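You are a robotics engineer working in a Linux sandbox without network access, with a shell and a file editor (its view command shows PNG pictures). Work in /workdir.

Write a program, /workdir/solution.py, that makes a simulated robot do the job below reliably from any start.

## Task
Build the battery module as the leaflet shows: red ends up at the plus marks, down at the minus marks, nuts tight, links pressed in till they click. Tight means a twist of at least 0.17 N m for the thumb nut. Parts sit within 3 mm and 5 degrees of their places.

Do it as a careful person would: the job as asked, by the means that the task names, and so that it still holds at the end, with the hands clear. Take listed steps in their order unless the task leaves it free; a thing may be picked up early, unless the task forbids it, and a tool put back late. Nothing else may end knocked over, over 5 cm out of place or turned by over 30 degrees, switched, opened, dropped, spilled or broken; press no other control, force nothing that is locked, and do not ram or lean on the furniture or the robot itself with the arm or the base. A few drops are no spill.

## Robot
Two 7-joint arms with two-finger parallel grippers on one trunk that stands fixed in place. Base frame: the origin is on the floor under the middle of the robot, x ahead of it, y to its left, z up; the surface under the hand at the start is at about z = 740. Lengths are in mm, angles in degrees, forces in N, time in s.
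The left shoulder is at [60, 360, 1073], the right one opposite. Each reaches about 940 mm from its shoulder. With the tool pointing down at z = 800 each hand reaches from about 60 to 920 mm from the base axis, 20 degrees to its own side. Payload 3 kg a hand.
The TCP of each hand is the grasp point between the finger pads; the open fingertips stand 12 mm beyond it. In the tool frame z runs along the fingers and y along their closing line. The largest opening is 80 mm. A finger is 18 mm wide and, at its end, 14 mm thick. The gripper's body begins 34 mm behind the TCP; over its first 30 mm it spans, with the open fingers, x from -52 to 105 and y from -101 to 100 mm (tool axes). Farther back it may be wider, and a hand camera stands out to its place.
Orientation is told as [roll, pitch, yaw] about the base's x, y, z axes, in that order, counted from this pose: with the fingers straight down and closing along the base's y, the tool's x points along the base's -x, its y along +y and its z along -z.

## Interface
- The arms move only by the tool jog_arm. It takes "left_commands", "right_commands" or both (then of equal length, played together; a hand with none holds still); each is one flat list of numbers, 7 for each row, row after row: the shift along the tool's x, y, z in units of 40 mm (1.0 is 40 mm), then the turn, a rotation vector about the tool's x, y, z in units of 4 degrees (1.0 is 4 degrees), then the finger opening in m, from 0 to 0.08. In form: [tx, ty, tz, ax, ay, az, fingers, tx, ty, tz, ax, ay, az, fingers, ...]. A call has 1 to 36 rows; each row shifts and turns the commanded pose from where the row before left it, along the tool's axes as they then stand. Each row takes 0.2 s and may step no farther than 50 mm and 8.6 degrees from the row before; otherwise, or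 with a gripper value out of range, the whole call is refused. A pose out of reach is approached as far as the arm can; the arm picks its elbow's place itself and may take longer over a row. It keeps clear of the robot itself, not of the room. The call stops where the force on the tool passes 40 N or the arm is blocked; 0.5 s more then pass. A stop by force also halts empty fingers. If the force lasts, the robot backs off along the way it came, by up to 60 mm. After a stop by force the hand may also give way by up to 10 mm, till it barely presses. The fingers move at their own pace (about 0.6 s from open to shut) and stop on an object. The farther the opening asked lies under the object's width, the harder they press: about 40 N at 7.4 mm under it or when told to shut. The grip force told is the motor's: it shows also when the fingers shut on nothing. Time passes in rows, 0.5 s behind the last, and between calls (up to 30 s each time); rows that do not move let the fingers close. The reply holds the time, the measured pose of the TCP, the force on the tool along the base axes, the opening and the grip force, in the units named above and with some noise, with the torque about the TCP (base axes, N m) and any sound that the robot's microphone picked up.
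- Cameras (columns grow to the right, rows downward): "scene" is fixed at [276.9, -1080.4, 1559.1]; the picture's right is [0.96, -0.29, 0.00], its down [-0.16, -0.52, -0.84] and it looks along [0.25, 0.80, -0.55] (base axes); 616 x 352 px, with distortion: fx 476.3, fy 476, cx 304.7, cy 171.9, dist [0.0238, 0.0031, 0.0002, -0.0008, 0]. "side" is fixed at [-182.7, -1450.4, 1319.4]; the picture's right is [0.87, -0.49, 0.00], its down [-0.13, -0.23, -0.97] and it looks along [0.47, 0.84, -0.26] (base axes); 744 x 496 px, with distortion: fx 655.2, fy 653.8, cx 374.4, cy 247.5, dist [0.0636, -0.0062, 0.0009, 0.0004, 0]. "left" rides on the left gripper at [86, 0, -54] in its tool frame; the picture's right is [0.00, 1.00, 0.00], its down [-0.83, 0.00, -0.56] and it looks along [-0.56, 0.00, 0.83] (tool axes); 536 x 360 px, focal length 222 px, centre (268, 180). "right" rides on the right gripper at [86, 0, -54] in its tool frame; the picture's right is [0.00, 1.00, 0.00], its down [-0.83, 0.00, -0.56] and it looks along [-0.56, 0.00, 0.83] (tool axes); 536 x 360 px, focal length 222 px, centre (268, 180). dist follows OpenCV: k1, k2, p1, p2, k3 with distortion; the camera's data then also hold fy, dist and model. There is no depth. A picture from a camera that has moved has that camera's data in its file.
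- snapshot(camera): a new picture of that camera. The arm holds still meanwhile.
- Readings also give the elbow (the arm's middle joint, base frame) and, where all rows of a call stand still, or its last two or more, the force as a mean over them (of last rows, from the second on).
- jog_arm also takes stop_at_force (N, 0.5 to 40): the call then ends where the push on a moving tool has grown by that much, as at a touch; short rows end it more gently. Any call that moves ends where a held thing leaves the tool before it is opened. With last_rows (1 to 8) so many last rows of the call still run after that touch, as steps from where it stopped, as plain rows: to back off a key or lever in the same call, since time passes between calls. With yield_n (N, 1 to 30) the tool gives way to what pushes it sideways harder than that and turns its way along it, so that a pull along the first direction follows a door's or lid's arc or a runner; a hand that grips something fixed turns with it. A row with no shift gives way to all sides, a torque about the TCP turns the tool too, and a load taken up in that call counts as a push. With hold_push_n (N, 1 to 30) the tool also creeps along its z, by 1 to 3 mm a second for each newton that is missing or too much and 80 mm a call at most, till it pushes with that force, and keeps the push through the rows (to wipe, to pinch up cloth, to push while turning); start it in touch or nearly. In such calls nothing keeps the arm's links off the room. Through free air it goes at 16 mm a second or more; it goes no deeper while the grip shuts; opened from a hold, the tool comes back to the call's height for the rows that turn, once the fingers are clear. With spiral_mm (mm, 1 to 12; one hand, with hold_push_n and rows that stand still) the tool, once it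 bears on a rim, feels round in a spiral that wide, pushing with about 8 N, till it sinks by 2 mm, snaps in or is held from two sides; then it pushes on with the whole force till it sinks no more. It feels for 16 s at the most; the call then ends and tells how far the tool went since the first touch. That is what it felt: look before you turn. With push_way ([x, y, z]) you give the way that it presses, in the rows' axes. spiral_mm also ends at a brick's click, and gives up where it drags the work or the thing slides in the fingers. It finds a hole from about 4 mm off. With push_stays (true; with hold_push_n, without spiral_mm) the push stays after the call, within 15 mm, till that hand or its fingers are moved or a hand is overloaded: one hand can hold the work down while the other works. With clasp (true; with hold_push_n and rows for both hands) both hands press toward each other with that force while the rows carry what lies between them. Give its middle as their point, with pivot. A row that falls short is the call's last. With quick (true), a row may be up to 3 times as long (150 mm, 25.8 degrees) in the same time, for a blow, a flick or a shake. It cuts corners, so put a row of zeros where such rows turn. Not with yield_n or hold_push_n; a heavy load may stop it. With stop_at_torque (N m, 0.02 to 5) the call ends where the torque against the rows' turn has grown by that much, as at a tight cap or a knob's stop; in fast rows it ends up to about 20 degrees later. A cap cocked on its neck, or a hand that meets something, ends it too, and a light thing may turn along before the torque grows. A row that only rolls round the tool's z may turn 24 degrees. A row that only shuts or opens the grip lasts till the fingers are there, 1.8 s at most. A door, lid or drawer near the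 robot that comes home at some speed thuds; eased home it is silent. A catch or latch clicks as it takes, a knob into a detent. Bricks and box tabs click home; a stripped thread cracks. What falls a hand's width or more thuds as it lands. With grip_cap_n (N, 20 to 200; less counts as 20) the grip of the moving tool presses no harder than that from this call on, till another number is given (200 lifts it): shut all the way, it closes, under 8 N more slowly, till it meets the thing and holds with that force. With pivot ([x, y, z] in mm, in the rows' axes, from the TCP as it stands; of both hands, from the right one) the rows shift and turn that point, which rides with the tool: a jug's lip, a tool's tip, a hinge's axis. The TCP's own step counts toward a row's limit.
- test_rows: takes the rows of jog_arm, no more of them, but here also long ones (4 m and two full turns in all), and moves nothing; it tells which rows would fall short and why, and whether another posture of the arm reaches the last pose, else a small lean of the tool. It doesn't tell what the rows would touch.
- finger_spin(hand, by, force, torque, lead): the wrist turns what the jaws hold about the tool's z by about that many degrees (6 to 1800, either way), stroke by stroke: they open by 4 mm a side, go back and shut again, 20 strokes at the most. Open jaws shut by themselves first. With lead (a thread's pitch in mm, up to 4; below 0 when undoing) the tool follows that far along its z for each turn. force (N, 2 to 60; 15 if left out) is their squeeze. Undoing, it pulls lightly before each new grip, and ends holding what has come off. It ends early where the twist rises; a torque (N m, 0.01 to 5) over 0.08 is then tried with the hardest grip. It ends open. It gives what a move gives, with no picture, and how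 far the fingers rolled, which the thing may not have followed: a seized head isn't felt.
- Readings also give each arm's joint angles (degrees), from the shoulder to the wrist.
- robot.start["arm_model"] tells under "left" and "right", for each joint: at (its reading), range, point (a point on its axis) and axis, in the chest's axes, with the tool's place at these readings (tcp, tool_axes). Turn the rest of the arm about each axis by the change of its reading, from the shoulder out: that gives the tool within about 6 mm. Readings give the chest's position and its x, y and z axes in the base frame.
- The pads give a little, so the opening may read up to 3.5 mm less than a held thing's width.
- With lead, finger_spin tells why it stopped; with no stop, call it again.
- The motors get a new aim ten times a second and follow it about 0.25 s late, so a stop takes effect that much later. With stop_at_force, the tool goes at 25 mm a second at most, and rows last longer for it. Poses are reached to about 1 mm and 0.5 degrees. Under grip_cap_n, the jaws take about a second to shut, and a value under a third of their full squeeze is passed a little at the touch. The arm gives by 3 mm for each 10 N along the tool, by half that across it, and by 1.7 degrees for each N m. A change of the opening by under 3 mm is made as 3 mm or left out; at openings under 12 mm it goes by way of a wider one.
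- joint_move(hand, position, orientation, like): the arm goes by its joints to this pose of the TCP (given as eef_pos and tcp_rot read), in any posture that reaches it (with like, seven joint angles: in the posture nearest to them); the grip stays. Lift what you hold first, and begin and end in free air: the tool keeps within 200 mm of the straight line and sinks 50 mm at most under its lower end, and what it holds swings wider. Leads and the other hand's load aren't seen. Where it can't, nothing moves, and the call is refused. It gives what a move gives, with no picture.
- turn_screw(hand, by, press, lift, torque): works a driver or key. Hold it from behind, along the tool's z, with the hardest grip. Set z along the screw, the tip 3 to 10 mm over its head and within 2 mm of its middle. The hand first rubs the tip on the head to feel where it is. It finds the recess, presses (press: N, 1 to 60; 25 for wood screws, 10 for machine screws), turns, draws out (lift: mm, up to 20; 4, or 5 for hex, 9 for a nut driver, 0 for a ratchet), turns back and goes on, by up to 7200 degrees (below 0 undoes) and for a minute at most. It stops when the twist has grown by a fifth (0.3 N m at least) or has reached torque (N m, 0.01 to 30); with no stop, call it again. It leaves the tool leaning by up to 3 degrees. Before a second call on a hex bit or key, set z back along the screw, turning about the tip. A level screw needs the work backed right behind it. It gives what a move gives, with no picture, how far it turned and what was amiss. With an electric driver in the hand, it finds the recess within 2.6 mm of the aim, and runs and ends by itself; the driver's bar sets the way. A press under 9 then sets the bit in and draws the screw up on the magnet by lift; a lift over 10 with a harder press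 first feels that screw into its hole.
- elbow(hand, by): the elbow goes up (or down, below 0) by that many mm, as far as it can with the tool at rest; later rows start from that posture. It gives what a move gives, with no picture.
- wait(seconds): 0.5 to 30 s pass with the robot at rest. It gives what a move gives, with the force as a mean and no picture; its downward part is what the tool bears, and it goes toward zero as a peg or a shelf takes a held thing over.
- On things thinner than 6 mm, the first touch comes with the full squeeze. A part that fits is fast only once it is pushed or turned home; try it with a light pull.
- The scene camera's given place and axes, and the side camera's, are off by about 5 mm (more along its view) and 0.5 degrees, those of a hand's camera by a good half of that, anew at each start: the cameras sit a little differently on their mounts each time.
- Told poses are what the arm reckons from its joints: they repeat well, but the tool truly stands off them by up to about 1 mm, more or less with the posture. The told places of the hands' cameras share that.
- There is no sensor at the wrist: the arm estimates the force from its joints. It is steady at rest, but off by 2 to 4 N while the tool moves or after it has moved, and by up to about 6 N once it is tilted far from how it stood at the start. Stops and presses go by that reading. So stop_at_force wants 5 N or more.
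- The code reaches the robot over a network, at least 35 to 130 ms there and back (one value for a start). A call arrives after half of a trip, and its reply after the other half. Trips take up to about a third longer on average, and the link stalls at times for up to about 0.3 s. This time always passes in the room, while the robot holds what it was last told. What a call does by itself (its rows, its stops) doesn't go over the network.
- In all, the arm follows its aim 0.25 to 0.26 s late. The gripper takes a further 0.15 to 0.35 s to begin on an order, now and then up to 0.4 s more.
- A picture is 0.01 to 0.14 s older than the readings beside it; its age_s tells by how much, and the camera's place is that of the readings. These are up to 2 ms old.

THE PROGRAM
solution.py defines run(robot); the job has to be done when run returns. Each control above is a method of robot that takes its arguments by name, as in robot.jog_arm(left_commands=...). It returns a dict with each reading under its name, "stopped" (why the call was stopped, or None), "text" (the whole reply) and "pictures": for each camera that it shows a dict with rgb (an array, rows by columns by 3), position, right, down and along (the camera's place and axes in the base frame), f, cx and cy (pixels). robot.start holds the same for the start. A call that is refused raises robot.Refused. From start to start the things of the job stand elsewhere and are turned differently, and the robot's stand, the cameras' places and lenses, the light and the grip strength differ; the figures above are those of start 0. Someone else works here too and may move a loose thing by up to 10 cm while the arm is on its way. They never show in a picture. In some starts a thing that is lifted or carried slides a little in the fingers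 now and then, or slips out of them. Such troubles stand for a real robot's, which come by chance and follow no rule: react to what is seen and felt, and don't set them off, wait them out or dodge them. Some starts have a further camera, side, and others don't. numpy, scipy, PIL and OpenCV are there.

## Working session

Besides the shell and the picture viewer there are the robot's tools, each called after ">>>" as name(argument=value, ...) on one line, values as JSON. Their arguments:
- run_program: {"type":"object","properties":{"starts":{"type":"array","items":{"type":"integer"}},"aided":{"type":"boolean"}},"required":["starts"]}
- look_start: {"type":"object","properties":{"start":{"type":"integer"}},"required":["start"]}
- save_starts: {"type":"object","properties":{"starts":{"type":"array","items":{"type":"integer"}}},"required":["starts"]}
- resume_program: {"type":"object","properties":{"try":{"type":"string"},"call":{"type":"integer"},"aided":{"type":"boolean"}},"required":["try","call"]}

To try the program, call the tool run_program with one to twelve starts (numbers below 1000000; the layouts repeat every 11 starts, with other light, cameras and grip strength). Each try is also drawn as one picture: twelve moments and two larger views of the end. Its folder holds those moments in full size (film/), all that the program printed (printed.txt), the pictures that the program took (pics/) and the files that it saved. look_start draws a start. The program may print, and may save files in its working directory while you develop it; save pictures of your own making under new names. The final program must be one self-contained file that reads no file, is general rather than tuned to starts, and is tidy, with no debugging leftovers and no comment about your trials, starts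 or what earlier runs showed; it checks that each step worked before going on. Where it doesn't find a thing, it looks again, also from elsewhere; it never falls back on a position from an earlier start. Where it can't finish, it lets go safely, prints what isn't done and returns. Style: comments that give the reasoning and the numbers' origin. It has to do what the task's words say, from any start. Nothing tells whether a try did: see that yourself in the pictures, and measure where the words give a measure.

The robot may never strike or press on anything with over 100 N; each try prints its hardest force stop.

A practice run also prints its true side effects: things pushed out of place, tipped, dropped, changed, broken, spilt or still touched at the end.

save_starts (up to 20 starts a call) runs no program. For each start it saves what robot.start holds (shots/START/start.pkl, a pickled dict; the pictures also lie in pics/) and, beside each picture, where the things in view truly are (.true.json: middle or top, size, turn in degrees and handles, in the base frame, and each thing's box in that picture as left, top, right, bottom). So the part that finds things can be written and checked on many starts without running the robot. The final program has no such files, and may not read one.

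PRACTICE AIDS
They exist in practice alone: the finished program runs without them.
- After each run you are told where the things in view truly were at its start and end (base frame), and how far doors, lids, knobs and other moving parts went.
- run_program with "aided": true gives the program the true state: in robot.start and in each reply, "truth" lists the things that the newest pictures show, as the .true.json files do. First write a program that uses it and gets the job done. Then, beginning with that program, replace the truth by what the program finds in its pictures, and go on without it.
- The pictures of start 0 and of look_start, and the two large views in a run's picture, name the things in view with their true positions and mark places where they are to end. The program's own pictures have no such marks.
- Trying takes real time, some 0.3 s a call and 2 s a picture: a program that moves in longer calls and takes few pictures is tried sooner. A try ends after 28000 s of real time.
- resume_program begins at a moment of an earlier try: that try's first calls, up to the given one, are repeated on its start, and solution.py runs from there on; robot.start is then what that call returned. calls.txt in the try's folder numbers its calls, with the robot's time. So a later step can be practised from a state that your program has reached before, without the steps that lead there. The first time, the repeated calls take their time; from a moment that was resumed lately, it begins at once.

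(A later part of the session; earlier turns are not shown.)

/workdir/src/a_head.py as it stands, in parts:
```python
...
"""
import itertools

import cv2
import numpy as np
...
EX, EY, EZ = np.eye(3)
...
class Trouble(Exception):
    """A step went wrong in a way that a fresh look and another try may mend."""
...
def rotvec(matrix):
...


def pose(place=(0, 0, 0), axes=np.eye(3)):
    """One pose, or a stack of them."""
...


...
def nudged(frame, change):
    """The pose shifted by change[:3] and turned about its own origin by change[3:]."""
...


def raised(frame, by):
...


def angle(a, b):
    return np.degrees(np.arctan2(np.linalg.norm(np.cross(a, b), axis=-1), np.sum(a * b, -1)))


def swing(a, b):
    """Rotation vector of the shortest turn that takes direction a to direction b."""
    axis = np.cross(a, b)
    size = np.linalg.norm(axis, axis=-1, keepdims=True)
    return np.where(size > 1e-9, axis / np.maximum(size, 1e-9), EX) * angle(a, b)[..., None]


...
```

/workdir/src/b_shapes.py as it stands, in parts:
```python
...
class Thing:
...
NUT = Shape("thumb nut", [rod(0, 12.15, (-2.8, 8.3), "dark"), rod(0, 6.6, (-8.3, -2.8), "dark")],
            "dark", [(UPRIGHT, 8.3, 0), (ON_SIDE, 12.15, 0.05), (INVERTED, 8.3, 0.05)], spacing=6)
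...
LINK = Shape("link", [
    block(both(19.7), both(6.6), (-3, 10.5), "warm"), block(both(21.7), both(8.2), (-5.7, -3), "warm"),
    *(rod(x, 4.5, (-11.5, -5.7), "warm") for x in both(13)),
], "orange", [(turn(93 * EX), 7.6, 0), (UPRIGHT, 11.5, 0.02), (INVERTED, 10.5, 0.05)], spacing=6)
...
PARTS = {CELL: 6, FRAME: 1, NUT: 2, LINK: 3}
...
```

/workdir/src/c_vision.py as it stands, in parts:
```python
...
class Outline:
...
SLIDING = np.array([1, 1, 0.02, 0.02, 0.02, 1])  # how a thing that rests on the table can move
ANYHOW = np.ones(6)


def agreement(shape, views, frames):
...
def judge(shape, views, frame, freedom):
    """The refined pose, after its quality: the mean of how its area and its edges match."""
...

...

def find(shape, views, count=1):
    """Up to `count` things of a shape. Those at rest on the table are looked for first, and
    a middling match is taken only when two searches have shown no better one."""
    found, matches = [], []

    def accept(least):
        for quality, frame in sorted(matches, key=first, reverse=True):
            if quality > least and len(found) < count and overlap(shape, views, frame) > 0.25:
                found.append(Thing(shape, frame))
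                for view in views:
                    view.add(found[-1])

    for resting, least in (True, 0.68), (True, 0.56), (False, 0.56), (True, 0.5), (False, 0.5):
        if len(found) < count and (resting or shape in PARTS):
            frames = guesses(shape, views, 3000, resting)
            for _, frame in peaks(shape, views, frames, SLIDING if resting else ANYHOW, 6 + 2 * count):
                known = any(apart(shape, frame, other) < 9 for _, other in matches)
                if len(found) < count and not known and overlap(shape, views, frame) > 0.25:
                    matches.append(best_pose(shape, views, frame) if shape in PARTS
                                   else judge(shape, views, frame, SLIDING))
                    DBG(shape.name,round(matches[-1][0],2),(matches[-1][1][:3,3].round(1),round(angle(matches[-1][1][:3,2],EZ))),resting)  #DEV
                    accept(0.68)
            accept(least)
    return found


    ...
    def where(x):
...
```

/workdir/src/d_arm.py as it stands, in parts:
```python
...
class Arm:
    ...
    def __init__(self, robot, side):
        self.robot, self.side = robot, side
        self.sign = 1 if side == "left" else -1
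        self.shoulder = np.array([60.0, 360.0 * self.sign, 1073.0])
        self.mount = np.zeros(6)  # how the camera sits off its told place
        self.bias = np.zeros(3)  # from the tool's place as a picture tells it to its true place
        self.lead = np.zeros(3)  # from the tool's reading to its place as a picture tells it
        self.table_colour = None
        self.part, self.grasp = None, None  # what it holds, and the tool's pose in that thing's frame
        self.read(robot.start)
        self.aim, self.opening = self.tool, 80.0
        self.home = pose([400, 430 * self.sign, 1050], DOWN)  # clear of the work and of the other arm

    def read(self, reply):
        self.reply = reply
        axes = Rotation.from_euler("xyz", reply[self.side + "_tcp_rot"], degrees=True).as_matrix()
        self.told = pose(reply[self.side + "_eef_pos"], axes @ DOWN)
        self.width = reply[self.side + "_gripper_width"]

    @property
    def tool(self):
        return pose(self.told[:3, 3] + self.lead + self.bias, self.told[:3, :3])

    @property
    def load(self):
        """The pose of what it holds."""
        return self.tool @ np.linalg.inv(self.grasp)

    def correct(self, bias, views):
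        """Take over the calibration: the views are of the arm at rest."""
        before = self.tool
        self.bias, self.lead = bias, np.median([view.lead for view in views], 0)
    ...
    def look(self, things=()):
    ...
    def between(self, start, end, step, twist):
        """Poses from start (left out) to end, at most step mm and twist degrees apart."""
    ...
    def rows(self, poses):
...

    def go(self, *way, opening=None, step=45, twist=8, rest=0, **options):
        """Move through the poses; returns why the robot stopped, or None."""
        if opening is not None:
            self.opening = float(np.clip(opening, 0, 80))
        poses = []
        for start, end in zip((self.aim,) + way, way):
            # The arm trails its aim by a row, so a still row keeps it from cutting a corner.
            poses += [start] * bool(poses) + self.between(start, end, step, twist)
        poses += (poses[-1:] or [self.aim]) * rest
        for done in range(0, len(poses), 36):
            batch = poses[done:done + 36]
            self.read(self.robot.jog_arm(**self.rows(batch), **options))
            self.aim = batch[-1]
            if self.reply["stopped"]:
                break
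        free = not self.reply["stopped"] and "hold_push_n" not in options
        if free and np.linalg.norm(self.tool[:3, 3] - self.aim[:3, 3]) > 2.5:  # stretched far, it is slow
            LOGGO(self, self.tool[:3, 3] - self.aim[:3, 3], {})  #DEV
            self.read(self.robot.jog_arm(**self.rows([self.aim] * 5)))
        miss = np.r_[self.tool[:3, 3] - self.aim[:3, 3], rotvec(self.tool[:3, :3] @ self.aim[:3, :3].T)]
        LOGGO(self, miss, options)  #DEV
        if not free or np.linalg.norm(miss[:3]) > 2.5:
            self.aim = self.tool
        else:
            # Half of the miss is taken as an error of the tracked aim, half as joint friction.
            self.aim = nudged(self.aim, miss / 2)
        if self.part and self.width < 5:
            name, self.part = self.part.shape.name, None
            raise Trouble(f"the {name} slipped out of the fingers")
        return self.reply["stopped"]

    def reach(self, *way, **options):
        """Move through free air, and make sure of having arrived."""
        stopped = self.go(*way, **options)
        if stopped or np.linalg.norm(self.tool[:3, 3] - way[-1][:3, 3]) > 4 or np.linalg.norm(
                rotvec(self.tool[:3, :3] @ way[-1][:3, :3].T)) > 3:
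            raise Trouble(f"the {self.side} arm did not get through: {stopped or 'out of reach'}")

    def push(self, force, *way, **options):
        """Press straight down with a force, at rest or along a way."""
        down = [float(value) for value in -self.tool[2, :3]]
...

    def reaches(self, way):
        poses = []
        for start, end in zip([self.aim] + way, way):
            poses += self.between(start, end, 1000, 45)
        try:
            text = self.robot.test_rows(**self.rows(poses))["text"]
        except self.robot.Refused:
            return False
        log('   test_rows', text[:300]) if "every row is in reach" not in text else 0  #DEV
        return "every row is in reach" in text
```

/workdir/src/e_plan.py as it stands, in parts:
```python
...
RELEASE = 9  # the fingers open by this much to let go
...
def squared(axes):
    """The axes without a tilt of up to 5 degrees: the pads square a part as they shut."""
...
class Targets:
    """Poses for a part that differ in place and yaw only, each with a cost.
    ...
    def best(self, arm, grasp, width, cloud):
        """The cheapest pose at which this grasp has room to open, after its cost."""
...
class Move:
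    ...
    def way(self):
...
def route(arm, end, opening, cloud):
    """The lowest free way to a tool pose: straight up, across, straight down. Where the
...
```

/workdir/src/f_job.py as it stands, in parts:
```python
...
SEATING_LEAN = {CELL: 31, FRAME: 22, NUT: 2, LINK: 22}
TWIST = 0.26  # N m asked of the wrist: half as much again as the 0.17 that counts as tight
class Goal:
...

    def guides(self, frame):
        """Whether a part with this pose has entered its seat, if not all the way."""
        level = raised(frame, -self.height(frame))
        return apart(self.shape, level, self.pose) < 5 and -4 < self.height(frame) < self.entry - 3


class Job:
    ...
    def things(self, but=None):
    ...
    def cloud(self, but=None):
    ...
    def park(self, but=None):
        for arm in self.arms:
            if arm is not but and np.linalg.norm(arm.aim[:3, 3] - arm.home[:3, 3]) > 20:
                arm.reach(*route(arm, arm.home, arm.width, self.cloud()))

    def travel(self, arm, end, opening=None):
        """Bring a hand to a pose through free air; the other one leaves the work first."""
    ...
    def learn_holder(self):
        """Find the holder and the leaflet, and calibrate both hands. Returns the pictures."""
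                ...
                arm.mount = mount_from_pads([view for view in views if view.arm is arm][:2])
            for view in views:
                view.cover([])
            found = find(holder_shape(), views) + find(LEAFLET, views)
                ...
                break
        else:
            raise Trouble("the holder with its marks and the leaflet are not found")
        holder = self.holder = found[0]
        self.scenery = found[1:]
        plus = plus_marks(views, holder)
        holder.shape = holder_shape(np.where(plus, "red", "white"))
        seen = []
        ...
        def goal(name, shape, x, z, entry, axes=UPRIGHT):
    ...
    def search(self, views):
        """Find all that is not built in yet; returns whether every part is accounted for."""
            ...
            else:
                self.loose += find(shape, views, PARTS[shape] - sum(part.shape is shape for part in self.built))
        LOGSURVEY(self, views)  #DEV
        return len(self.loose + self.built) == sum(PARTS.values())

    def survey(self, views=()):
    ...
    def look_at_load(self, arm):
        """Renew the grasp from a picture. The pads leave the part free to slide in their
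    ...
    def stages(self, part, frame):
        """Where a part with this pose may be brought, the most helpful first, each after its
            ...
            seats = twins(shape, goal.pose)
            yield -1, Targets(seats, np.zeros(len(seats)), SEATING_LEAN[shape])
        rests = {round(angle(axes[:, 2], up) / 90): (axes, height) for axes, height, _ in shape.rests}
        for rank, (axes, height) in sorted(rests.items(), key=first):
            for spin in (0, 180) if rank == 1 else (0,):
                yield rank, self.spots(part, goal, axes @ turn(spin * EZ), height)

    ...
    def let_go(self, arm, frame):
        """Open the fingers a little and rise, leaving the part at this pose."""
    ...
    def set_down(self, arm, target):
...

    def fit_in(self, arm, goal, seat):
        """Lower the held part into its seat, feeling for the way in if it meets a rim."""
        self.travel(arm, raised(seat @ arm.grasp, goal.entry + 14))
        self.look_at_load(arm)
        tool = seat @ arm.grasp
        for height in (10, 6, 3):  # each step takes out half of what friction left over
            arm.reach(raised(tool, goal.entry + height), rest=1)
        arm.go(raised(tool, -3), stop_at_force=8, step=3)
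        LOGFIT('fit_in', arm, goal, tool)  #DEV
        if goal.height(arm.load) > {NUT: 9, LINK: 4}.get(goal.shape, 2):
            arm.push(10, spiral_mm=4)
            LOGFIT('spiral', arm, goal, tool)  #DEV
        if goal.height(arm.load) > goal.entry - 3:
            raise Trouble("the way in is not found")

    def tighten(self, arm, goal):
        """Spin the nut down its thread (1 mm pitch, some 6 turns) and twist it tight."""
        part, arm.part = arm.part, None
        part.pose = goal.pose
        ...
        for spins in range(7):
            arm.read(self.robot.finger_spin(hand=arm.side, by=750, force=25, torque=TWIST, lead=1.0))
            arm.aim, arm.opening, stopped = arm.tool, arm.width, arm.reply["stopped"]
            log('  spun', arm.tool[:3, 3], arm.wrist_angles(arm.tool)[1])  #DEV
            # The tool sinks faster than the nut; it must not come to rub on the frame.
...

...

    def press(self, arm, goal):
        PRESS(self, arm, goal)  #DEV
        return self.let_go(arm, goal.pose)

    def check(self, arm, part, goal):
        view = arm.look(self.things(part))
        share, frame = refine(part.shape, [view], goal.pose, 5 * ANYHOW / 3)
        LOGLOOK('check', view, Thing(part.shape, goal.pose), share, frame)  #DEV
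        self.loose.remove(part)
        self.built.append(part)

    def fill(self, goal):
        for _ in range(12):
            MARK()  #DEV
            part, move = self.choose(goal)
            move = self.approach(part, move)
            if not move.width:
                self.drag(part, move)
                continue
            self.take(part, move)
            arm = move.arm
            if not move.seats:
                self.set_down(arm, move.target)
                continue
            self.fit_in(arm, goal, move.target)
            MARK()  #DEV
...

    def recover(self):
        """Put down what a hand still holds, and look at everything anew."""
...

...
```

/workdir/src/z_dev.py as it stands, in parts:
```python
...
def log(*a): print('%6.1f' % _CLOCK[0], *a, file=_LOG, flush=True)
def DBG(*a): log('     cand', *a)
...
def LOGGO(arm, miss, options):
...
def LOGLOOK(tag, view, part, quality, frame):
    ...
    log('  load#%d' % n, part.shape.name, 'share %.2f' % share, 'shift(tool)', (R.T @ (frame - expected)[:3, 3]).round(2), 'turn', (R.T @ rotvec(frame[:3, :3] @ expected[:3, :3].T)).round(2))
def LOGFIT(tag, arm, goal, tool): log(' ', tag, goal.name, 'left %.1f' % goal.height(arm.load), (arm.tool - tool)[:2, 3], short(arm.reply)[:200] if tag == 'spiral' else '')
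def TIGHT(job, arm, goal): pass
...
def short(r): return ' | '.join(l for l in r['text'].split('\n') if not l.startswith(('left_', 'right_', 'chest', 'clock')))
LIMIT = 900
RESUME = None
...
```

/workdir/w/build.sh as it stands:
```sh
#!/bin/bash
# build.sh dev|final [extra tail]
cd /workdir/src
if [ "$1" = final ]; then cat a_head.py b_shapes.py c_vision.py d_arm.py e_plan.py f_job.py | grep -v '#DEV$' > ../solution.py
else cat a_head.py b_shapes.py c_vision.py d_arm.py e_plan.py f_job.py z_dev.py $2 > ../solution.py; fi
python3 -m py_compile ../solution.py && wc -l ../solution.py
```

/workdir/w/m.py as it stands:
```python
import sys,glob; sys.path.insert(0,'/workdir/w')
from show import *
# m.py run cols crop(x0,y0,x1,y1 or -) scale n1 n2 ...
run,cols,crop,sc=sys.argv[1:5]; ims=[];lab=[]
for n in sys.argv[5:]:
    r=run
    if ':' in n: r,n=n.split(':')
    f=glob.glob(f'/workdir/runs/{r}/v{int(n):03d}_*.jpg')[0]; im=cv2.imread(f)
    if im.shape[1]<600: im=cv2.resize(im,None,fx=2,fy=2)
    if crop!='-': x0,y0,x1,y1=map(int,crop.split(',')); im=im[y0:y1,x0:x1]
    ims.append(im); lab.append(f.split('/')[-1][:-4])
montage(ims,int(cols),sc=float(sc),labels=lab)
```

```bash
cd /workdir; cut -c1-200 runs/016_start9/log.txt | sed -n '175,330p' | grep -v -e found -e cand | tail -75; ls runs/016_start9 | grep '^v'|tr '\n' ' '
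```

```text
 901.2     go l [420.5 149.8 979.6] [ 0. -0.  0.] miss [ 0.5 -0.2 -0.4  0.  -0.1  0.1] w 79.5 F [ 1. -1.  0.]   
 903.8     go l [639.7 150.9 929.2] [ -0.   0. -70.] miss [-0.3  0.9 -0.8  0.1  0.4  0.1] w 79.5 F [ 0. -3.  1.]   
 908.0     go l [700.  259.8 929.4] [-0.  0. 60.] miss [-0.  -0.2 -0.6 -0.2 -0.1 -0.2] w 79.5 F [-0. -0.  0.]   
 910.4     go l [619.5 469.6 980.5] [-0. 10. -0.] miss [-0.5 -0.4  0.5 -0.2 -0.1 -0.2] w 79.5 F [ 1. -2. -0.]   
 910.4 MARK call 471
 942.5     go l [ 399.8  429.8 1050.2] [ 0. -0.  0.] miss [-0.2 -0.2  0.2  0.2 -0.3  0.1] w 79.5 F [ 1. -2.  1.]   
 945.1     go r [ 620.2 -179.7  798.9] [ 0.  0. 27.] miss [-0.4 -0.4 -1.1 -0.2  0.4 -0.3] w 80.1 F [-2. -0.  1.]   
 946.1     go r [ 620.6 -179.8  799.5] [ 0. -0. 28.] miss [ 0.  -0.5  0.4  0.2  0.   0.1] w 37.5 F [-1.  0.  0.]   
 946.1   close#35 link q 0.86 [ 631.7 -173.2  747.6] tilt 93.0 yaw -153.2 moved [-0.2 -0.3 -0.1]
 946.1   move right link pick [ 620.4 -179.5  754. ] lean 0 yaw 27 open 38 -> table [527.   -0.5 754. ] lean 0 yaw 0
 947.2     go r [ 620.6 -179.8  798.6] [ 0. -0. 27.] miss [ 0.3 -0.3 -0.4  0.2  0.  -0. ] w 37.5 F [-0. -0.  1.]   
 948.7     go r [ 620.7 -179.3  773.9] [ 0. -0. 27.] miss [ 0.4  0.2 -0.1  0.1 -0.  -0. ] w 37.5 F [-0.  0.  2.] {'stop_at_force': 10}  
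 950.1     go r [ 619.8 -179.6  754. ] [-0. -0. 27.] miss [-0.5 -0.1 -0.  -0.2 -0.2 -0. ] w 37.5 F [-1. -0.  2.] {'stop_at_force': 10}  
 951.4     go r [ 619.7 -179.6  754. ] [-0. -0. 27.] miss [-0.4 -0.1 -0.  -0.1 -0.1 -0. ] w 22.1 F [-1.  0.  1.]   
 954.2     go r [526.9  -0.8 794.4] [0. 0. 0.] miss [ 0.5 -0.3  0.4  0.1  0.2  0.4] w 22.1 F [ 0. -1.  0.]   
 954.2   load#36 link share 0.67 shift(tool) [ 0.06 -0.02 -0.35] turn [ 0.04 -0.11  0.14]
 955.0     go r [525.9   0.6 762.5] [0. 0. 0.] miss [-0.5  1.1  0.5  0.2  0.2 -0. ] w 22.1 F [-0. -1.  1.]   
 956.6     go r [526.7  -0.4 755.4] [-0. -1. -0.] miss [ 0.3  0.1  2.4 -0.2 -0.6 -0.1] w 22.1 F [-1. -0.  5.] {'stop_at_force': 6}  
 958.8     go r [526.5  -0.3 755.4] [-0. -1. -0.] miss [-0.   0.2  1.2 -0.1 -0.3 -0.1] w 31.1 F [-1. -1.  1.]   
 959.8     go r [526.8  -1.  773.6] [-0.  0. -0.] miss [ 0.3 -0.6 -1.2  0.1  0.5 -0. ] w 31.1 F [-1. -1. -2.]   
 960.7     go r [526.1  -1.  798. ] [-0.  0. -0.] miss [-0.6 -0.3 -1.2 -0.1  0.3 -0. ] w 31.1 F [-0. -1. -0.]   
 960.7 MARK call 488
 964.3     go r [ 399.  -430.1 1049.3] [-0. -0. -0.] miss [-1.  -0.1 -0.7 -0.1 -0.1 -0.1] w 31.1 F [-1. -0. -1.]   
 967.9     go l [539.4  12.  838.1] [ -0. -33. -90.] miss [-0.6  0.1 -1.9  0.3  0.3 -0. ] w 79.5 F [-1. -1.  1.]   
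 969.3     go l [539.8  11.5 801.6] [  0. -33. -90.] miss [-0.2 -0.4 -0.6 -0.2 -0.2  0. ] w 55.7 F [-0. -2.  1.]   
 969.3   close#37 link q 0.86 [540.6   2.  747.6] tilt 93.0 yaw -179.8 moved [ 0.6  2.  -0. ]
 969.3   move left link pick [540.5  13.8 757.2] lean 33 yaw -90 open 55.4 -> table [530.4   0.  763.4] lean 57 yaw -180
 970.7     go l [540.6  13.6 801.6] [  0. -33. -90.] miss [ 0.1 -0.3 -0.6 -0.2 -0.2 -0.2] w 55.7 F [ 0. -4.  1.]   
 972.2     go l [540.1  14.2 777.2] [ -0. -33. -90.] miss [-0.4  0.3 -0.  -0.   0.1  0.2] w 55.7 F [ 0. -1.  2.] {'stop_at_force': 10}  
 973.6     go l [541.   13.6 757.3] [ -0. -33. -90.] miss [ 0.5 -0.3  0.1 -0.   0.1  0.1] w 55.7 F [ 0. -1.  1.] {'stop_at_force': 10}  
 975.4     go l [541.1  13.7 757.1] [ -0. -33. -90.] miss [ 0.3 -0.  -0.2  0.1  0.   0.1] w 39.2 F [ 0. -1.  1.]   
 980.4     go l [530.6   0.4 802.7] [ -0.  57. 180.] miss [ 0.1  0.4 -0.5  0.1  0.1  0.1] w 39.2 F [-0. -2. -1.]   
 980.4   load#38 link share 0.95 shift(tool) [ 0.82 -0.01  1.3 ] turn [ 0.06  0.81 -0.05]
 981.3     go l [530.8   0.2 771.7] [ -0.  57. 180.] miss [ 0.3  0.2  0.5  0.1 -0.  -0. ] w 39.2 F [-1. -2. -2.]   
 982.9     go l [530.5  -0.  766.4] [ -0.  57. 180.] miss [ 0.  -0.   4.2  0.1  0.1 -0. ] w 39.2 F [-1. -3.  1.] {'stop_at_force': 6} stopped in row 5 (left hand): the force on the tool changed by as 
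 984.5     go l [530.5  -0.  766.5] [ -0.  57. 180.] miss [0.  0.  0.1 0.  0.  0. ] w 48.2 F [-1. -3.  0.]   
 985.4     go l [530.3   0.2 786.1] [ -0.  57. 180.] miss [-0.2  0.2 -0.3  0.   0.  -0. ] w 48.2 F [-0. -3. -3.]   
 986.3     go l [530.8  -0.  812.1] [ -0.  57. 180.] miss [ 0.4 -0.1  0.8  0.  -0.  -0. ] w 48.2 F [-0. -1. -2.]   
 986.3 MARK call 505
 990.5     go l [540.5   0.1 806.1] [ -0.   0. -90.] miss [ 0.5  0.1 -0.2  0.   0.1 -0.2] w 29.1 F [ 1. -0.  0.]   
 990.5   close#39 link q 0.83 [539.8  -0.5 751.5] tilt 0.0 yaw 90.4 moved [-0.2 -0.5  0. ]
 990.5   move left link pick [539.8  -0.5 761.3] lean 0 yaw -90 open 29.2 -> SEAT [668.9  52.5 846.4] lean 0 yaw -90
 992.4     go l [539.5  -0.4 806.2] [ -0.   0. -90.] miss [-0.3  0.1 -0.1 -0.   0.1 -0.1] w 29.1 F [ 1. -0.  0.]   
 994.0     go l [540.2  -0.6 781.4] [ -0.   0. -90.] miss [ 0.4 -0.1  0.1 -0.   0.1 -0.1] w 29.1 F [-1. -1.  2.] {'stop_at_force': 10}  
 995.5     go l [539.9  -0.  761.1] [  0.  -0. -90.] miss [ 0.1  0.5 -0.2 -0.3 -0.3 -0.1] w 29.1 F [ 1. -0.  1.] {'stop_at_force': 10}  
 996.9     go l [539.9  -0.1 761.2] [  0.  -0. -90.] miss [ 0.1  0.1  0.  -0.1 -0.2 -0.1] w 14.3 F [1. 0. 2.]   
 999.6     go l [669.2  53.2 868.3] [  0.  -0. -90.] miss [ 0.3  0.3  2.   0.2 -0.1  0.2] w 14.3 F [-1. -0.  5.]   
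 999.6   load#40 link share 0.70 shift(tool) [-0.1  -0.09  1.36] turn [-0.    0.14 -0.05]
1000.8     MISS left joints allow a turn about the tool's z of: [170.0, -210.0] | stops so far: 1, the hardest at 48 N [74.9, 62.1, -64.3, 91.6, 60.2, 66.5, -93.6]
1000.8     go l [669.3  53.1 868.3] [  0.  -0. -90.] miss [0.4 0.2 6. ] w 14.3 F [-3.  1. 15.]   
1002.4     MISS left joints allow a turn about the tool's z of: [170.0, -210.0] | stops so far: 1, the hardest at 48 N [74.9, 62.1, -64.3, 91.6, 60.2, 66.5, -93.6]
1002.4     go l [669.4  53.  868.3] [  0.  -0. -90.] miss [ 0.5  0.1  6.   0.2 -0.2  0.2] w 14.3 F [-2.  1. 14.]   
1002.4 TROUBLE the left arm did not get through: out of reach
1003.1     MISS left joints allow a turn about the tool's z of: [170.0, -210.0] | stops so far: 1, the hardest at 48 N [76.0, 61.0, -66.5, 91.7, 59.4, 68.8, -93.3]
1003.1     go l [668.2  53.1 890.8] [ -0.   0. -90.] miss [-1.2  0.1 -7.5] w 14.3 F [ 0. -2. -2.]   
1004.6     MISS left joints allow a turn about the tool's z of: [170.0, -210.0] | stops so far: 1, the hardest at 48 N [76.0, 61.0, -66.5, 91.6, 59.4, 68.8, -93.3]
1004.6     go l [668.5  53.2 891.1] [  0.   0. -90.] miss [-0.9  0.2 -7.2  0.1  0.2 -0. ] w 14.3 F [ 0. -2. -1.]   
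1004.6 TROUBLE the left arm did not get through: out of reach
1007.6     go l [ 400.2  430.  1048.1] [-0. -0. -0.] miss [ 0.2 -0.  -1.9 -0.4 -0.3 -0.1] w 14.3 F [ 1. -2. -0.]   
1007.6 MARK call 520
1007.6 wall 451 cpu 101
v001_survey.jpg v002_survey.jpg v003_survey.jpg v004_survey.jpg v005_survey.jpg v006_survey.jpg v007_close.jpg v008_load.jpg v009_close.jpg v010_load.jpg v011_close.jpg v012_load.jpg v013_x.jpg v014_x.jpg v015_survey.jpg v016_survey.jpg v017_survey.jpg v018_survey.jpg v019_survey.jpg v020_survey.jpg v021_survey.jpg v022_survey.jpg v023_survey.jpg v024_survey.jpg v025_survey.jpg v026_survey.jpg v027_survey.jpg v028_survey.jpg v029_survey.jpg v030_survey.jpg v031_survey.jpg v032_survey.jpg v033_survey.jpg v034_survey.jpg v035_close.jpg v036_load.jpg v037_close.jpg v038_load.jpg v039_close.jpg v040_load.jpg 
```

```bash
cd /workdir; python3 w/m.py 016_start9 3 330,170,750,560 1.2 9 11 12 13 14 37
```

```text
(no output)
```

View /workdir/w/o.png

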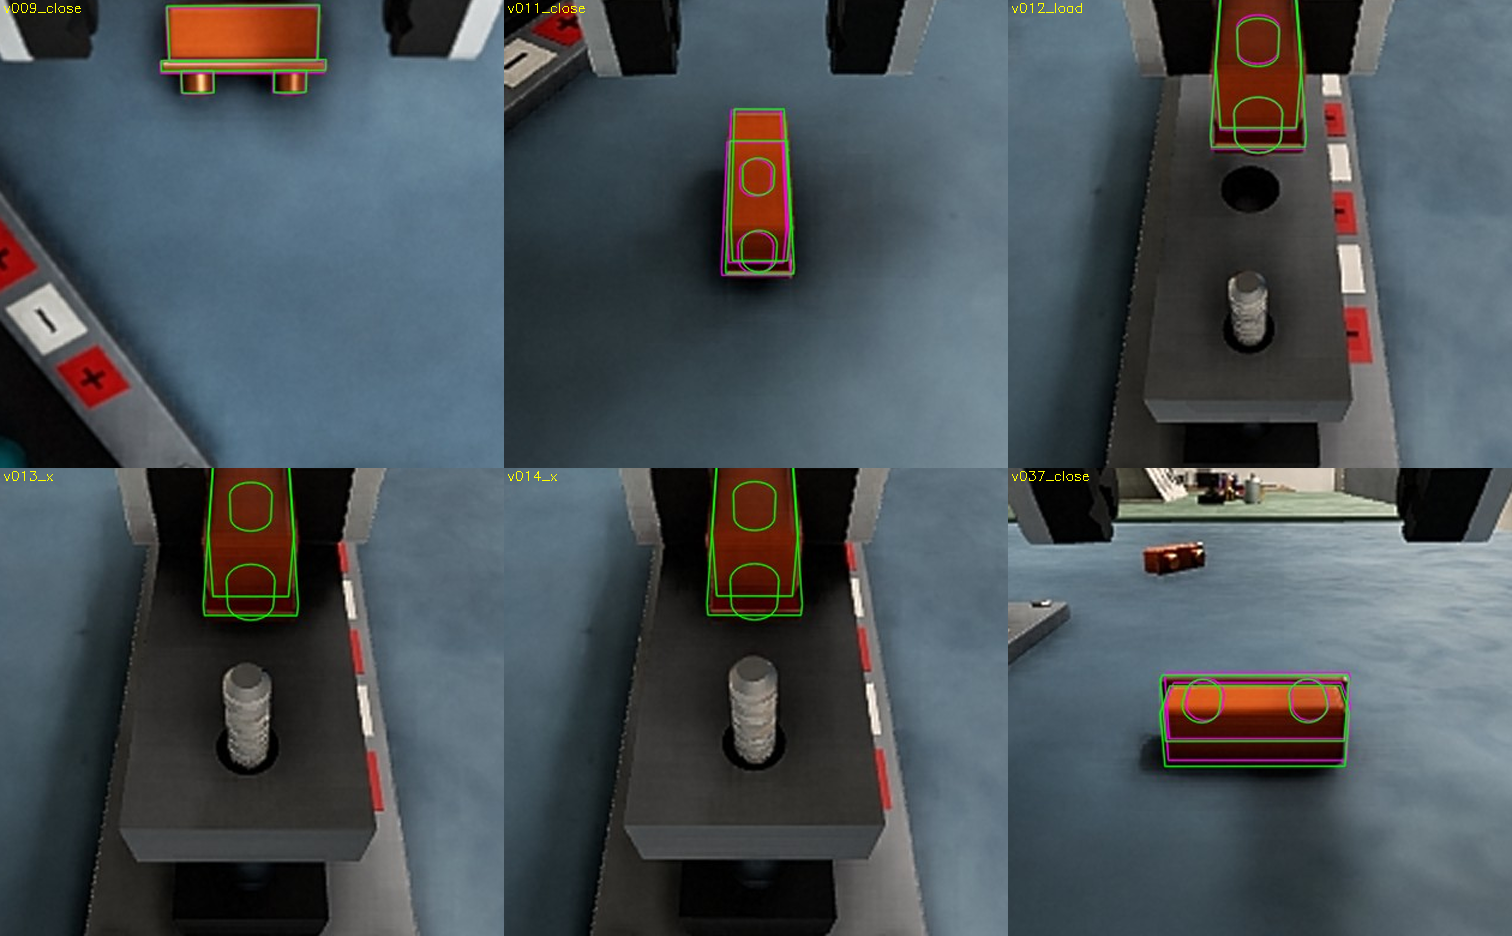

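```bash
cd /workdir
python3 - <<'E'
import re
def sub(f,a,b,n=1):
    s=open(f).read(); assert s.count(a)>=1,(f,a); open(f,'w').write(s.replace(a,b,n))
D='src/d_arm.py'
sub(D,'''        self.read(robot.start)
        self.aim, self.opening = self.tool, 80.0
''','''        self.clicked = False
        self.read(robot.start)
        self.aim, self.opening = self.tool, 80.0
''')
sub(D,'''        self.width = reply[self.side + "_gripper_width"]
''','''        self.width = reply[self.side + "_gripper_width"]
        self.clicked |= bool(re.search("heard:.*(snap|click)", reply["text"]))

    def call(self, control, **arguments):
        try:
            self.read(getattr(self.robot, control)(**arguments))
        except self.robot.Refused as refusal:
            raise Trouble(f"{control} is refused: {refusal}")
        return self.reply["stopped"]

    def miss(self, target):
        """How far the tool is off a pose, counting a degree as a millimetre."""
        return np.r_[self.tool[:3, 3] - target[:3, 3], rotvec(self.tool[:3, :3] @ target[:3, :3].T)]
''')
s=open(D).read()
a=s.index('    def go(self'); b=s.index('    def reaches(self')
s=s[:a]+'''    def go(self, *way, opening=None, step=45, twist=8, rest=0, **options):
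        """Move through the poses; returns why the robot stopped, or None."""
        if opening is not None:
            self.opening = float(np.clip(opening, 0, 80))
        poses = []
        for start, end in zip((self.aim,) + way, way):
            # The arm trails its aim by a row, so a still row keeps it from cutting a corner.
            poses += [start] * bool(poses) + self.between(start, end, step, twist)
        poses += (poses[-1:] or [self.aim]) * rest
        for done in range(0, len(poses), 36):
            batch = poses[done:done + 36]
            stopped = self.call("jog_arm", **self.rows(batch), **options)
            self.aim = batch[-1]
            if way and not (stopped or options) and size(self.miss(self.aim)) > 2.5:  # stretched far, it is slow
                LOGGO(self, self.miss(self.aim), {})  #DEV
                stopped = self.call("jog_arm", **self.rows([self.aim] * 5))
            if stopped or size(self.miss(self.aim)) > 15:
                break
        miss = self.miss(self.aim)
        LOGGO(self, miss, options)  #DEV
        if stopped or "hold_push_n" in options:
            self.aim = self.tool
        elif way and self.reply[self.side + "_ft_force"][2] < 4.5:  # pressing, it keeps its aim
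            # Half of a small miss is taken as an error of the tracked aim, half as joint friction.
            self.aim = nudged(self.aim, miss / 2) if size(miss) < 2.5 else self.tool
        if self.part and self.width < 5:
            name, self.part = self.part.shape.name, None
            raise Trouble(f"the {name} slipped out of the fingers")
        return stopped

    def reach(self, *way, **options):
        """Move through free air, and make sure of having arrived."""
        stopped = self.go(*way, **options)
        if not stopped and 4 < size(self.miss(way[-1])) < 20:
            stopped = self.go(way[-1], **options)
        if stopped or size(self.miss(way[-1])) > 4:
            raise Trouble(f"the {self.side} arm did not get through: {stopped or 'it fell short'}")

    def push(self, force, *way, **options):
        """Press straight down with a force, at rest or along a way."""
        down = [float(value) for value in -self.tool[2, :3]]
        self.go(*way, rest=4, hold_push_n=force, push_way=down, **options)

    def unwind(self):
        """Long work leaves the joints near their stops; take up the posture of the start again."""
        self.call("joint_move", hand=self.side, position=self.home[:3, 3].tolist(), orientation=[0, 0, 0],
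                  like=list(self.first_posture))
        log('  unwound', self.reply[self.side + '_joint angles'], self.tool[:3, 3])  #DEV
        self.aim = self.tool

'''+s[b:]
s=s.replace('''        self.clicked = False
''','''        self.clicked, self.first_posture = False, robot.start[side + "_joint angles"]
''')
open(D,'w').write(s)
A='src/a_head.py'
sub(A,'import itertools\n','import itertools\nimport re\n')
sub(A,'''def angle(a, b):''','''def size(vector):
    return np.linalg.norm(vector, axis=-1)


def angle(a, b):''')
sub(A,'''    size = np.linalg.norm(axis, axis=-1, keepdims=True)
    return np.where(size > 1e-9, axis / np.maximum(size, 1e-9), EX) * angle(a, b)[..., None]''','''    length = size(axis)[..., None]
    return np.where(length > 1e-9, axis / np.maximum(length, 1e-9), EX) * angle(a, b)[..., None]''')
C='src/c_vision.py'
sub(C,'''ANYHOW = np.ones(6)
''','''ANYHOW = np.ones(6)
SEATED = np.array([0.2, 0.2, 0.6, 0.3, 0.3, 0.2])  # a pocket, stud or hole leaves it little but its height
''')
sub(C,'''def find(shape, views, count=1):
    """Up to `count` things of a shape. Those at rest on the table are looked for first, and
    a middling match is taken only when two searches have shown no better one."""
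    found, matches = [], []
''','''def find(shape, views, count=1, seats=()):
    """Up to `count` things of a shape. Those in the seats or at rest on the table are looked for
    first, and a middling match is taken only when two searches have shown no better one."""
    found, matches = [], [judge(shape, views, seat, SEATED) for seat in seats]
    DBG(shape.name, 'seats', [round(q, 2) for q, _ in matches]) if matches else 0  #DEV
''')
sub(C,'''    for resting, least in (True, 0.68)''','''    accept(0.68)
    for resting, least in (True, 0.68)''')
F='src/f_job.py'
sub(F,'''    def guides(self, frame):''','''    def seats(self):
        """The poses in which a part may have come to rest on its way in."""
        return raised(self.pose, np.arange(0, self.entry - 2, 3.5))

    def guides(self, frame):''')
sub(F,'''            if arm is not but and np.linalg.norm(arm.aim[:3, 3] - arm.home[:3, 3]) > 20:
                arm.reach(*route(arm, arm.home, arm.width, self.cloud()))
''','''            if arm is not but and size(arm.miss(arm.home)) > 20:
                arm.go(*route(arm, arm.home, arm.width, self.cloud()))
                arm.unwind()
''')
sub(F,'''        holder = self.holder = found[0]
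''','''        holder = self.holder = found[0]
        holder.pose[:3, :3] = squared(holder.pose[:3, :3])
''')
sub(F,'''                self.loose += find(shape, views, PARTS[shape] - sum(part.shape is shape for part in self.built))
''','''                left = [goal for goal in self.goals if goal.shape is shape]
                self.loose += find(shape, views, len(left), left[0].seats() if self.goals[0] in left else ())
''')
sub(F,'''            yield -1, Targets(seats, np.zeros(len(seats)), SEATING_LEAN[shape])
''','''            yield -1, Targets(seats, np.zeros(len(seats)), SEATING_LEAN[shape])
        if shape in (NUT, LINK) and goal.guides(frame):
            return  # it may be fast already, so it must not be pulled
''')
s=open(F).read()
a=s.index('    def fit_in(self'); b=s.index('    def tighten(self')
s=s[:a]+'''    def fit_in(self, arm, goal, seat):
        """Lower the held part into its seat, feeling for the way in if it meets a rim."""
        arm.clicked = False
        if not goal.guides(arm.load):
            self.travel(arm, raised(seat @ arm.grasp, goal.entry + 14))
            self.look_at_load(arm)
            for height in (10, 6, 3):  # each step takes out half of what friction left over
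                arm.reach(raised(seat @ arm.grasp, goal.entry + height), rest=1)
        tool = raised(arm.aim, -goal.height(arm.load))  #DEV
        arm.go(raised(arm.aim, -goal.height(arm.load) - 3), stop_at_force=8, step=3)
        LOGFIT('fit_in', arm, goal, seat @ arm.grasp)  #DEV
        if goal.height(arm.load) > {NUT: 9, LINK: 3}.get(goal.shape, 2):
            arm.push(10, spiral_mm=4)
            LOGFIT('spiral', arm, goal, seat @ arm.grasp)  #DEV
        if goal.height(arm.load) > goal.entry - 3:
            raise Trouble("the way in is not found")

'''.replace("        tool = raised(arm.aim, -goal.height(arm.load))  #DEV\n","")+s[b:]
s=s.replace('''            arm.read(self.robot.finger_spin(hand=arm.side, by=750, force=25, torque=TWIST, lead=1.0))
            arm.aim, arm.opening, stopped = arm.tool, arm.width, arm.reply["stopped"]
''','''            stopped = arm.call("finger_spin", hand=arm.side, by=750, force=25, torque=TWIST, lead=1.0)
            arm.aim, arm.opening = arm.tool, arm.width
''')
a=s.index('    def press(self'); b=s.index('    def fill(self')
s=s[:a]+'''    def press(self, arm, goal):
        """Push the link ever harder until it clicks. Push fits take 30 N at most, so one that
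        stays silent at 34 N, though it is down, has clicked before."""
        for force in (14, 21, 28, 34):
            if not arm.clicked:
                arm.push(force)
                log('  pushed', force, 'left %.2f' % goal.height(arm.load), arm.clicked)  #DEV
        arm.push(3)  # takes the aim back up, which the push has drawn far down
        if not arm.clicked and goal.height(arm.load) > 1.5:
            raise Trouble("the link does not click")
        self.let_go(arm, goal.pose)

    def check(self, arm, part, goal):
        """Make sure in a picture that the part has stayed in its seat, and is all the way down."""
        view = arm.look(self.things(part))
        quality, frame = max((judge(part.shape, [view], seat, SEATED) for seat in goal.seats()), key=first)
        LOGLOOK('check', view, Thing(part.shape, goal.pose), quality, frame)  #DEV
        if quality < 0.5 or size(frame[:3, 3] - goal.pose[:3, 3]) > 3.5:
            log('  CHECK FAILS')  #DEV
            if STRICT:  #DEV
             raise Trouble(f"the {part.shape.name} is not seen down in its seat")
        self.loose.remove(part)
        self.built.append(part)

'''+s[b:]
a=s.index('    def recover(self')
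s=s[:a]+'''    def withdraw(self):
        """Put down what a hand still holds, and take both hands out of the work."""
        for arm in self.arms:
            if arm.part:
                arm.reach(raised(arm.aim, 30))
                arm.part.pose = arm.load
                options = [targets.best(arm, arm.grasp, arm.width, self.cloud())[1]
                           for rank, targets in self.stages(arm.part, arm.load) if rank >= 0]
                options = [target for target in options if target is not None]
                if not options:
                    raise Trouble(f"there is no room to put the {arm.part.shape.name} down")
                self.set_down(arm, options[0])
            elif arm.opening < arm.width - 2:  # shut on a part that stays where it is
                arm.go(opening=arm.width + RELEASE, rest=3)
        self.park()

    def work(self):
        """Go through the goals in order; after a trouble, look at everything anew."""
        troubles = 0
        while self.goals:
            try:
                if troubles:
                    self.withdraw()
                    self.survey()
                self.fill(self.goals[0])
                self.goals.pop(0)
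                troubles = 0
            except Trouble as trouble:
                print(f"{self.goals[0].name}: {trouble}")
                log('TROUBLE', trouble)  #DEV
                troubles += 1
                if troubles > 5:
                    raise Trouble("six tries have failed")


def run(robot):
    job = Job(robot)
    try:
        job.survey(job.learn_holder())
        job.work()
        print("The battery module is built.")
    except Trouble as trouble:
        print(f"Giving up: {trouble}. Not done:", ", ".join(goal.name for goal in job.goals) or "everything")
    for _ in range(2):
        try:
            return job.withdraw()
        except Trouble as trouble:
            print("The hands are not clear:", trouble)
'''
open(F,'w').write(s)
sub('src/z_dev.py','LIMIT = 900','LIMIT = 1500\nSTRICT = False')
sub('src/z_dev.py',"def LOGFIT(tag, arm, goal, tool): log(' ', tag, goal.name, 'left %.1f' % goal.height(arm.load), (arm.tool - tool)[:2, 3], short(arm.reply)[:200] if tag == 'spiral' else '')","def LOGFIT(tag, arm, goal, tool): log(' ', tag, goal.name, 'left %.1f' % goal.height(arm.load), (arm.tool - tool)[:2, 3], short(arm.reply)[:200] if tag == 'spiral' else '')")
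E
grep -n '\bsize\b' src/*.py | grep -v 'size(' | head -30; python3 -c "
import pickle; s=pickle.load(open('shots/0/start.pkl','rb')); print(s.keys()); print(s.get('text','NOTEXT')[:300])"
```

```text
src/c_vision.py:34:        self.size = np.array(self.rgb.shape[1::-1])
src/c_vision.py:35:        pixels = np.dstack(np.meshgrid(*map(np.arange, self.size)))
src/c_vision.py:82:        inside = np.all((spots[..., :2] > 0) & (spots[..., :2] < self.size - 1), -1) & (spots[..., 2] > 10)
src/c_vision.py:83:        u, v = np.moveaxis(np.clip(spots[..., :2] + 0.5, 0, self.size - 1).astype(int), -1, 0)
src/c_vision.py:94:            low, high = np.zeros(2, int), self.size
src/c_vision.py:96:                low = np.clip(spots[:, :2].min(0), 0, self.size).astype(int)
src/c_vision.py:97:                high = np.clip(spots[:, :2].max(0) + 2, 0, self.size).astype(int)
src/c_vision.py:190:            good = np.all((points[0, :, :2] > 2) & (points[0, :, :2] < view.size - 3), 1)
src/c_vision.py:195:                    u, v = np.clip(points[0, :, :2] + offset * normals + 0.5, 0, view.size - 1).astype(int).T
src/c_vision.py:298:    """The rays through each unexplained patch of the shape's colour that suits its size."""
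src/c_vision.py:323:        rests = RANDOM.integers(len(shape.rests), size=count)
src/c_vision.py:328:        axes = Rotation.from_quat(RANDOM.normal(size=(count, 4))).as_matrix()
src/c_vision.py:346:        steps = RANDOM.normal(size=(len(frames), 24, 6)) * freedom * np.repeat([stride, 80 * stride / shape.lever], 3)
src/c_vision.py:386:        places = np.c_[rough[:2, 3] + spread * RANDOM.normal(size=(300, 2)), np.full(300, TABLE + height)]
src/c_vision.py:393:        frames = nudged(rough, RANDOM.normal(size=(500, 6)) * RANDOM.random((500, 1)) * np.repeat([6, 30], 3))
dict_keys(['stopped', 'text', 'clock', 'left_eef_pos', 'left_tcp_rot', 'left_ft_force', 'left_moment', 'left_gripper_width', 'left_finger_force', 'left_joint angles', 'left_elbow', 'right_eef_pos', 'right_tcp_rot', 'right_ft_force', 'right_moment', 'right_gripper_width', 'right_finger_force', 'right_joint angles', 'right_elbow', 'chest position', 'chest axes', 'pictures', 'arm_model'])
clock: 0.0
left_eef_pos: [478.2, 215.7, 1064.3]
left_tcp_rot: [0.0, 0.0, 0.0]
left_ft_force: [0.0, 0.0, 0.0]
left_moment: [0.0, 0.0, 0.0]
left_gripper_width: 80.0
left_finger_force: 0.1
left_joint angles: [10.7, -17.8, 7.9, 138.7, 2.8, 58.9, 16.8]
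left_elbow: [40.1, 352.0, 1399.0]
right_eef_pos: [49
```

```bash
cd /workdir; w/build.sh dev; export OMP_NUM_THREADS=1 OPENBLAS_NUM_THREADS=1; timeout 300 python3 w/dry.py 0 2>&1 | tail -25
```

```text
1691 ../solution.py
== start 0
Traceback (most recent call last):
  File "/workdir/w/dry.py", line 45, in <module>
    print('== start',s); dry(load(s))
                             ~~~~^^^
  File "/workdir/w/dry.py", line 12, in load
    job=Job(R())
  File "<string>", line 1168, in __init__
  File "<string>", line 759, in __init__
KeyError: 'left_joint angles'
```

```bash
cd /workdir; sed -n 1,45p w/dry.py
```

```text
import sys,time,pickle
sys.path.insert(0,'/workdir/w'); from rec import truth
exec(''.join(open('/workdir/src/'+f).read() for f in ('a_head.py','b_shapes.py','c_vision.py','d_arm.py','e_plan.py','f_job.py')))
np.set_printoptions(precision=1,suppress=True,linewidth=170)
log=print if len(sys.argv)<3 else lambda *a:0
class R:
    Refused=ValueError
    start={k:v for h,s in(('left',1),('right',-1)) for k,v in {h+'_eef_pos':[400,430*s,1050],h+'_tcp_rot':[0,0,0],h+'_gripper_width':80}.items()}
    def test_rows(s,**k): return {'text':'every row is in reach'}
SH={s.name:s for s in (CELL,FRAME,NUT,LINK,RACK,LEAFLET,holder_shape())}
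def load(s):
    job=Job(R())
    T=[Thing(SH[n],p) for n,p in pickle.load(open(f'/workdir/w/things{s}.pkl','rb'))]
    job.holder=T[0]; job.scenery=[t for t in T if t.shape in(LEAFLET,RACK)]; job.loose=[t for t in T if t.shape in PARTS]
    for t in job.loose:
        if t.shape is NUT: t.pose=pose([*t.place[:2],748.3])
        if t.shape is LINK:
            x=min([x for x in truth(s) if 'link' in x['name']],key=lambda x:np.linalg.norm(x['centre']-t.place))
            if abs(x['tilt']-angle(t.pose[:3,2],EZ))>20: t.pose=pose([*x['centre'][:2],747.6],turn(x['yaw']*EZ)@turn(93*EX))
    job.park=lambda but=None:0
    job.list_goals(np.array([0,1,0,1,0,1],bool))
    return job
def dry(job,verbose=True):
    for goal in list(job.goals):
        job.goals=job.goals[job.goals.index(goal):]
        for _ in range(7):
            t=time.time()
            try: part,move=job.choose(goal); seat=move.seats
            except Trouble as e: print('   !!',goal.name,e); break
            t1=time.time()-t
            a=move.arm; place=move.target@move.grasp
            for o in job.arms:
                if o is not a: o.aim=o.home
            try:
                w1=route(a,raised(move.pick,45),move.opening,job.cloud()); a.aim=move.pick; a.part,a.grasp=part,move.grasp
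                w2=route(a,raised(place,40),move.width,job.cloud(part))
            except Trouble as e: print('   !! route'); w1=w2=[place]
            a.aim=raised(place,45); a.part=None
            f=lambda T:'%s l%.0f%s y%.0f'%(T[:3,3].round(),angle(T[:3,2],-EZ),'v' if T[2,0]<-0.01 else '^' if T[2,0]>0.01 else '',a.wrist_angles(T)[1])
            if verbose: print(f'{goal.name[-10:]:10s}',a.side[0],f(move.pick),'o%.0f'%(move.opening-move.width),'->','SEAT' if seat else ('tab' if move.width else 'DRAG')+' '+part.shape.name,f(place),'z%.0f/%d'%(max(p[2,3] for p in w2),len(w2)),'%.1f+%.1fs'%(t1,time.time()-t-t1))
            part.pose=move.target
            if seat: job.loose.remove(part); job.built.append(part); break
if __name__=='__main__':
  for s in map(int,sys.argv[1:]):
    print('== start',s); dry(load(s))
```

```bash
cd /workdir; sed -i "s/h+'_gripper_width':80}/h+'_gripper_width':80,h+'_joint angles':[0]*7,'text':''}/" w/dry.py; export OMP_NUM_THREADS=1 OPENBLAS_NUM_THREADS=1; timeout 300 python3 w/dry.py 0 2>&1 | tail -25
```

```text
== start 0
cell 1     r [ 809. -191.  756.] l12^ y179 o16 -> tab link [ 592. -166.  756.] l12^ y-30 z900/3 0.8+0.1s
cell 1     r [ 814. -242.  756.] l9v y-0 o16 -> tab thumb nut [ 660. -400.  756.] l9v y30 z840/3 0.1+0.1s
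cell 1     r [790.  35. 804.] l21v y60 o16 -> SEAT [721. -35. 818.] l21v y120 z940/3 0.7+0.1s
cell 3     l [819. 129. 804.] l18v y0 o16 -> SEAT [721. -87. 818.] l18v y-60 z920/3 0.1+0.1s
cell 5     l [821. 248. 804.] l30v y-60 o16 -> SEAT [ 721. -139.  818.] l30v y-45 z920/3 0.1+0.1s
cell 2     l [750.  92. 809.] l6v y-44 o16 -> SEAT [721. -61. 818.] l6v y-90 z940/3 1.2+0.1s
cell 4     r [641.  93. 809.] l0 y1 o16 -> SEAT [ 721. -113.  818.] l0 y90 z920/3 0.1+0.0s
cell 6     l [750. 177. 809.] l24v y2 o16 -> SEAT [ 721. -165.  818.] l24v y-60 z940/3 2.5+0.0s
top frame  r [535. -29. 754.] l0 y40 o16 -> SEAT [ 721. -100.  830.] l0 y90 z880/3 0.1+0.0s
 thumb nut r [ 660. -400.  756.] l0 y90 o16 -> SEAT [ 721. -198.  847.] l0 y90 z887/2 0.3+0.1s
 thumb nut r [ 575. -384.  756.] l0 y90 o16 -> SEAT [721.  -2. 846.] l0 y90 z886/2 0.3+0.0s
link 1-2   r [ 574. -170.  757.] l33v y60 o16 -> tab link [ 572. -155.  763.] l57^ y150 z803/2 1.2+0.1s
link 1-2   r [ 580. -160.  761.] l0 y60 o16 -> SEAT [721. -48. 846.] l0 y90 z886/2 1.1+0.1s
link 3-4   r [ 719. -287.  757.] l30v y72 o10 -> tab link [ 580. -191.  765.] l60^ y90 z860/3 1.1+0.1s
link 3-4   r [ 580. -200.  761.] l0 y0 o16 -> SEAT [ 721. -100.  846.] l0 y90 z886/2 1.0+0.0s
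link 5-6   r [ 640. -287.  754.] l0 y19 o16 -> tab link [ 667. -331.  754.] l0 y120 z800/3 0.5+0.1s
link 5-6   r [ 650. -326.  757.] l33v y30 o16 -> tab link [ 665. -328.  763.] l57^ y-60 z803/2 1.0+0.0s
link 5-6   r [ 660. -320.  761.] l0 y30 o16 -> SEAT [ 721. -152.  846.] l0 y90 z900/3 0.9+0.0s
```

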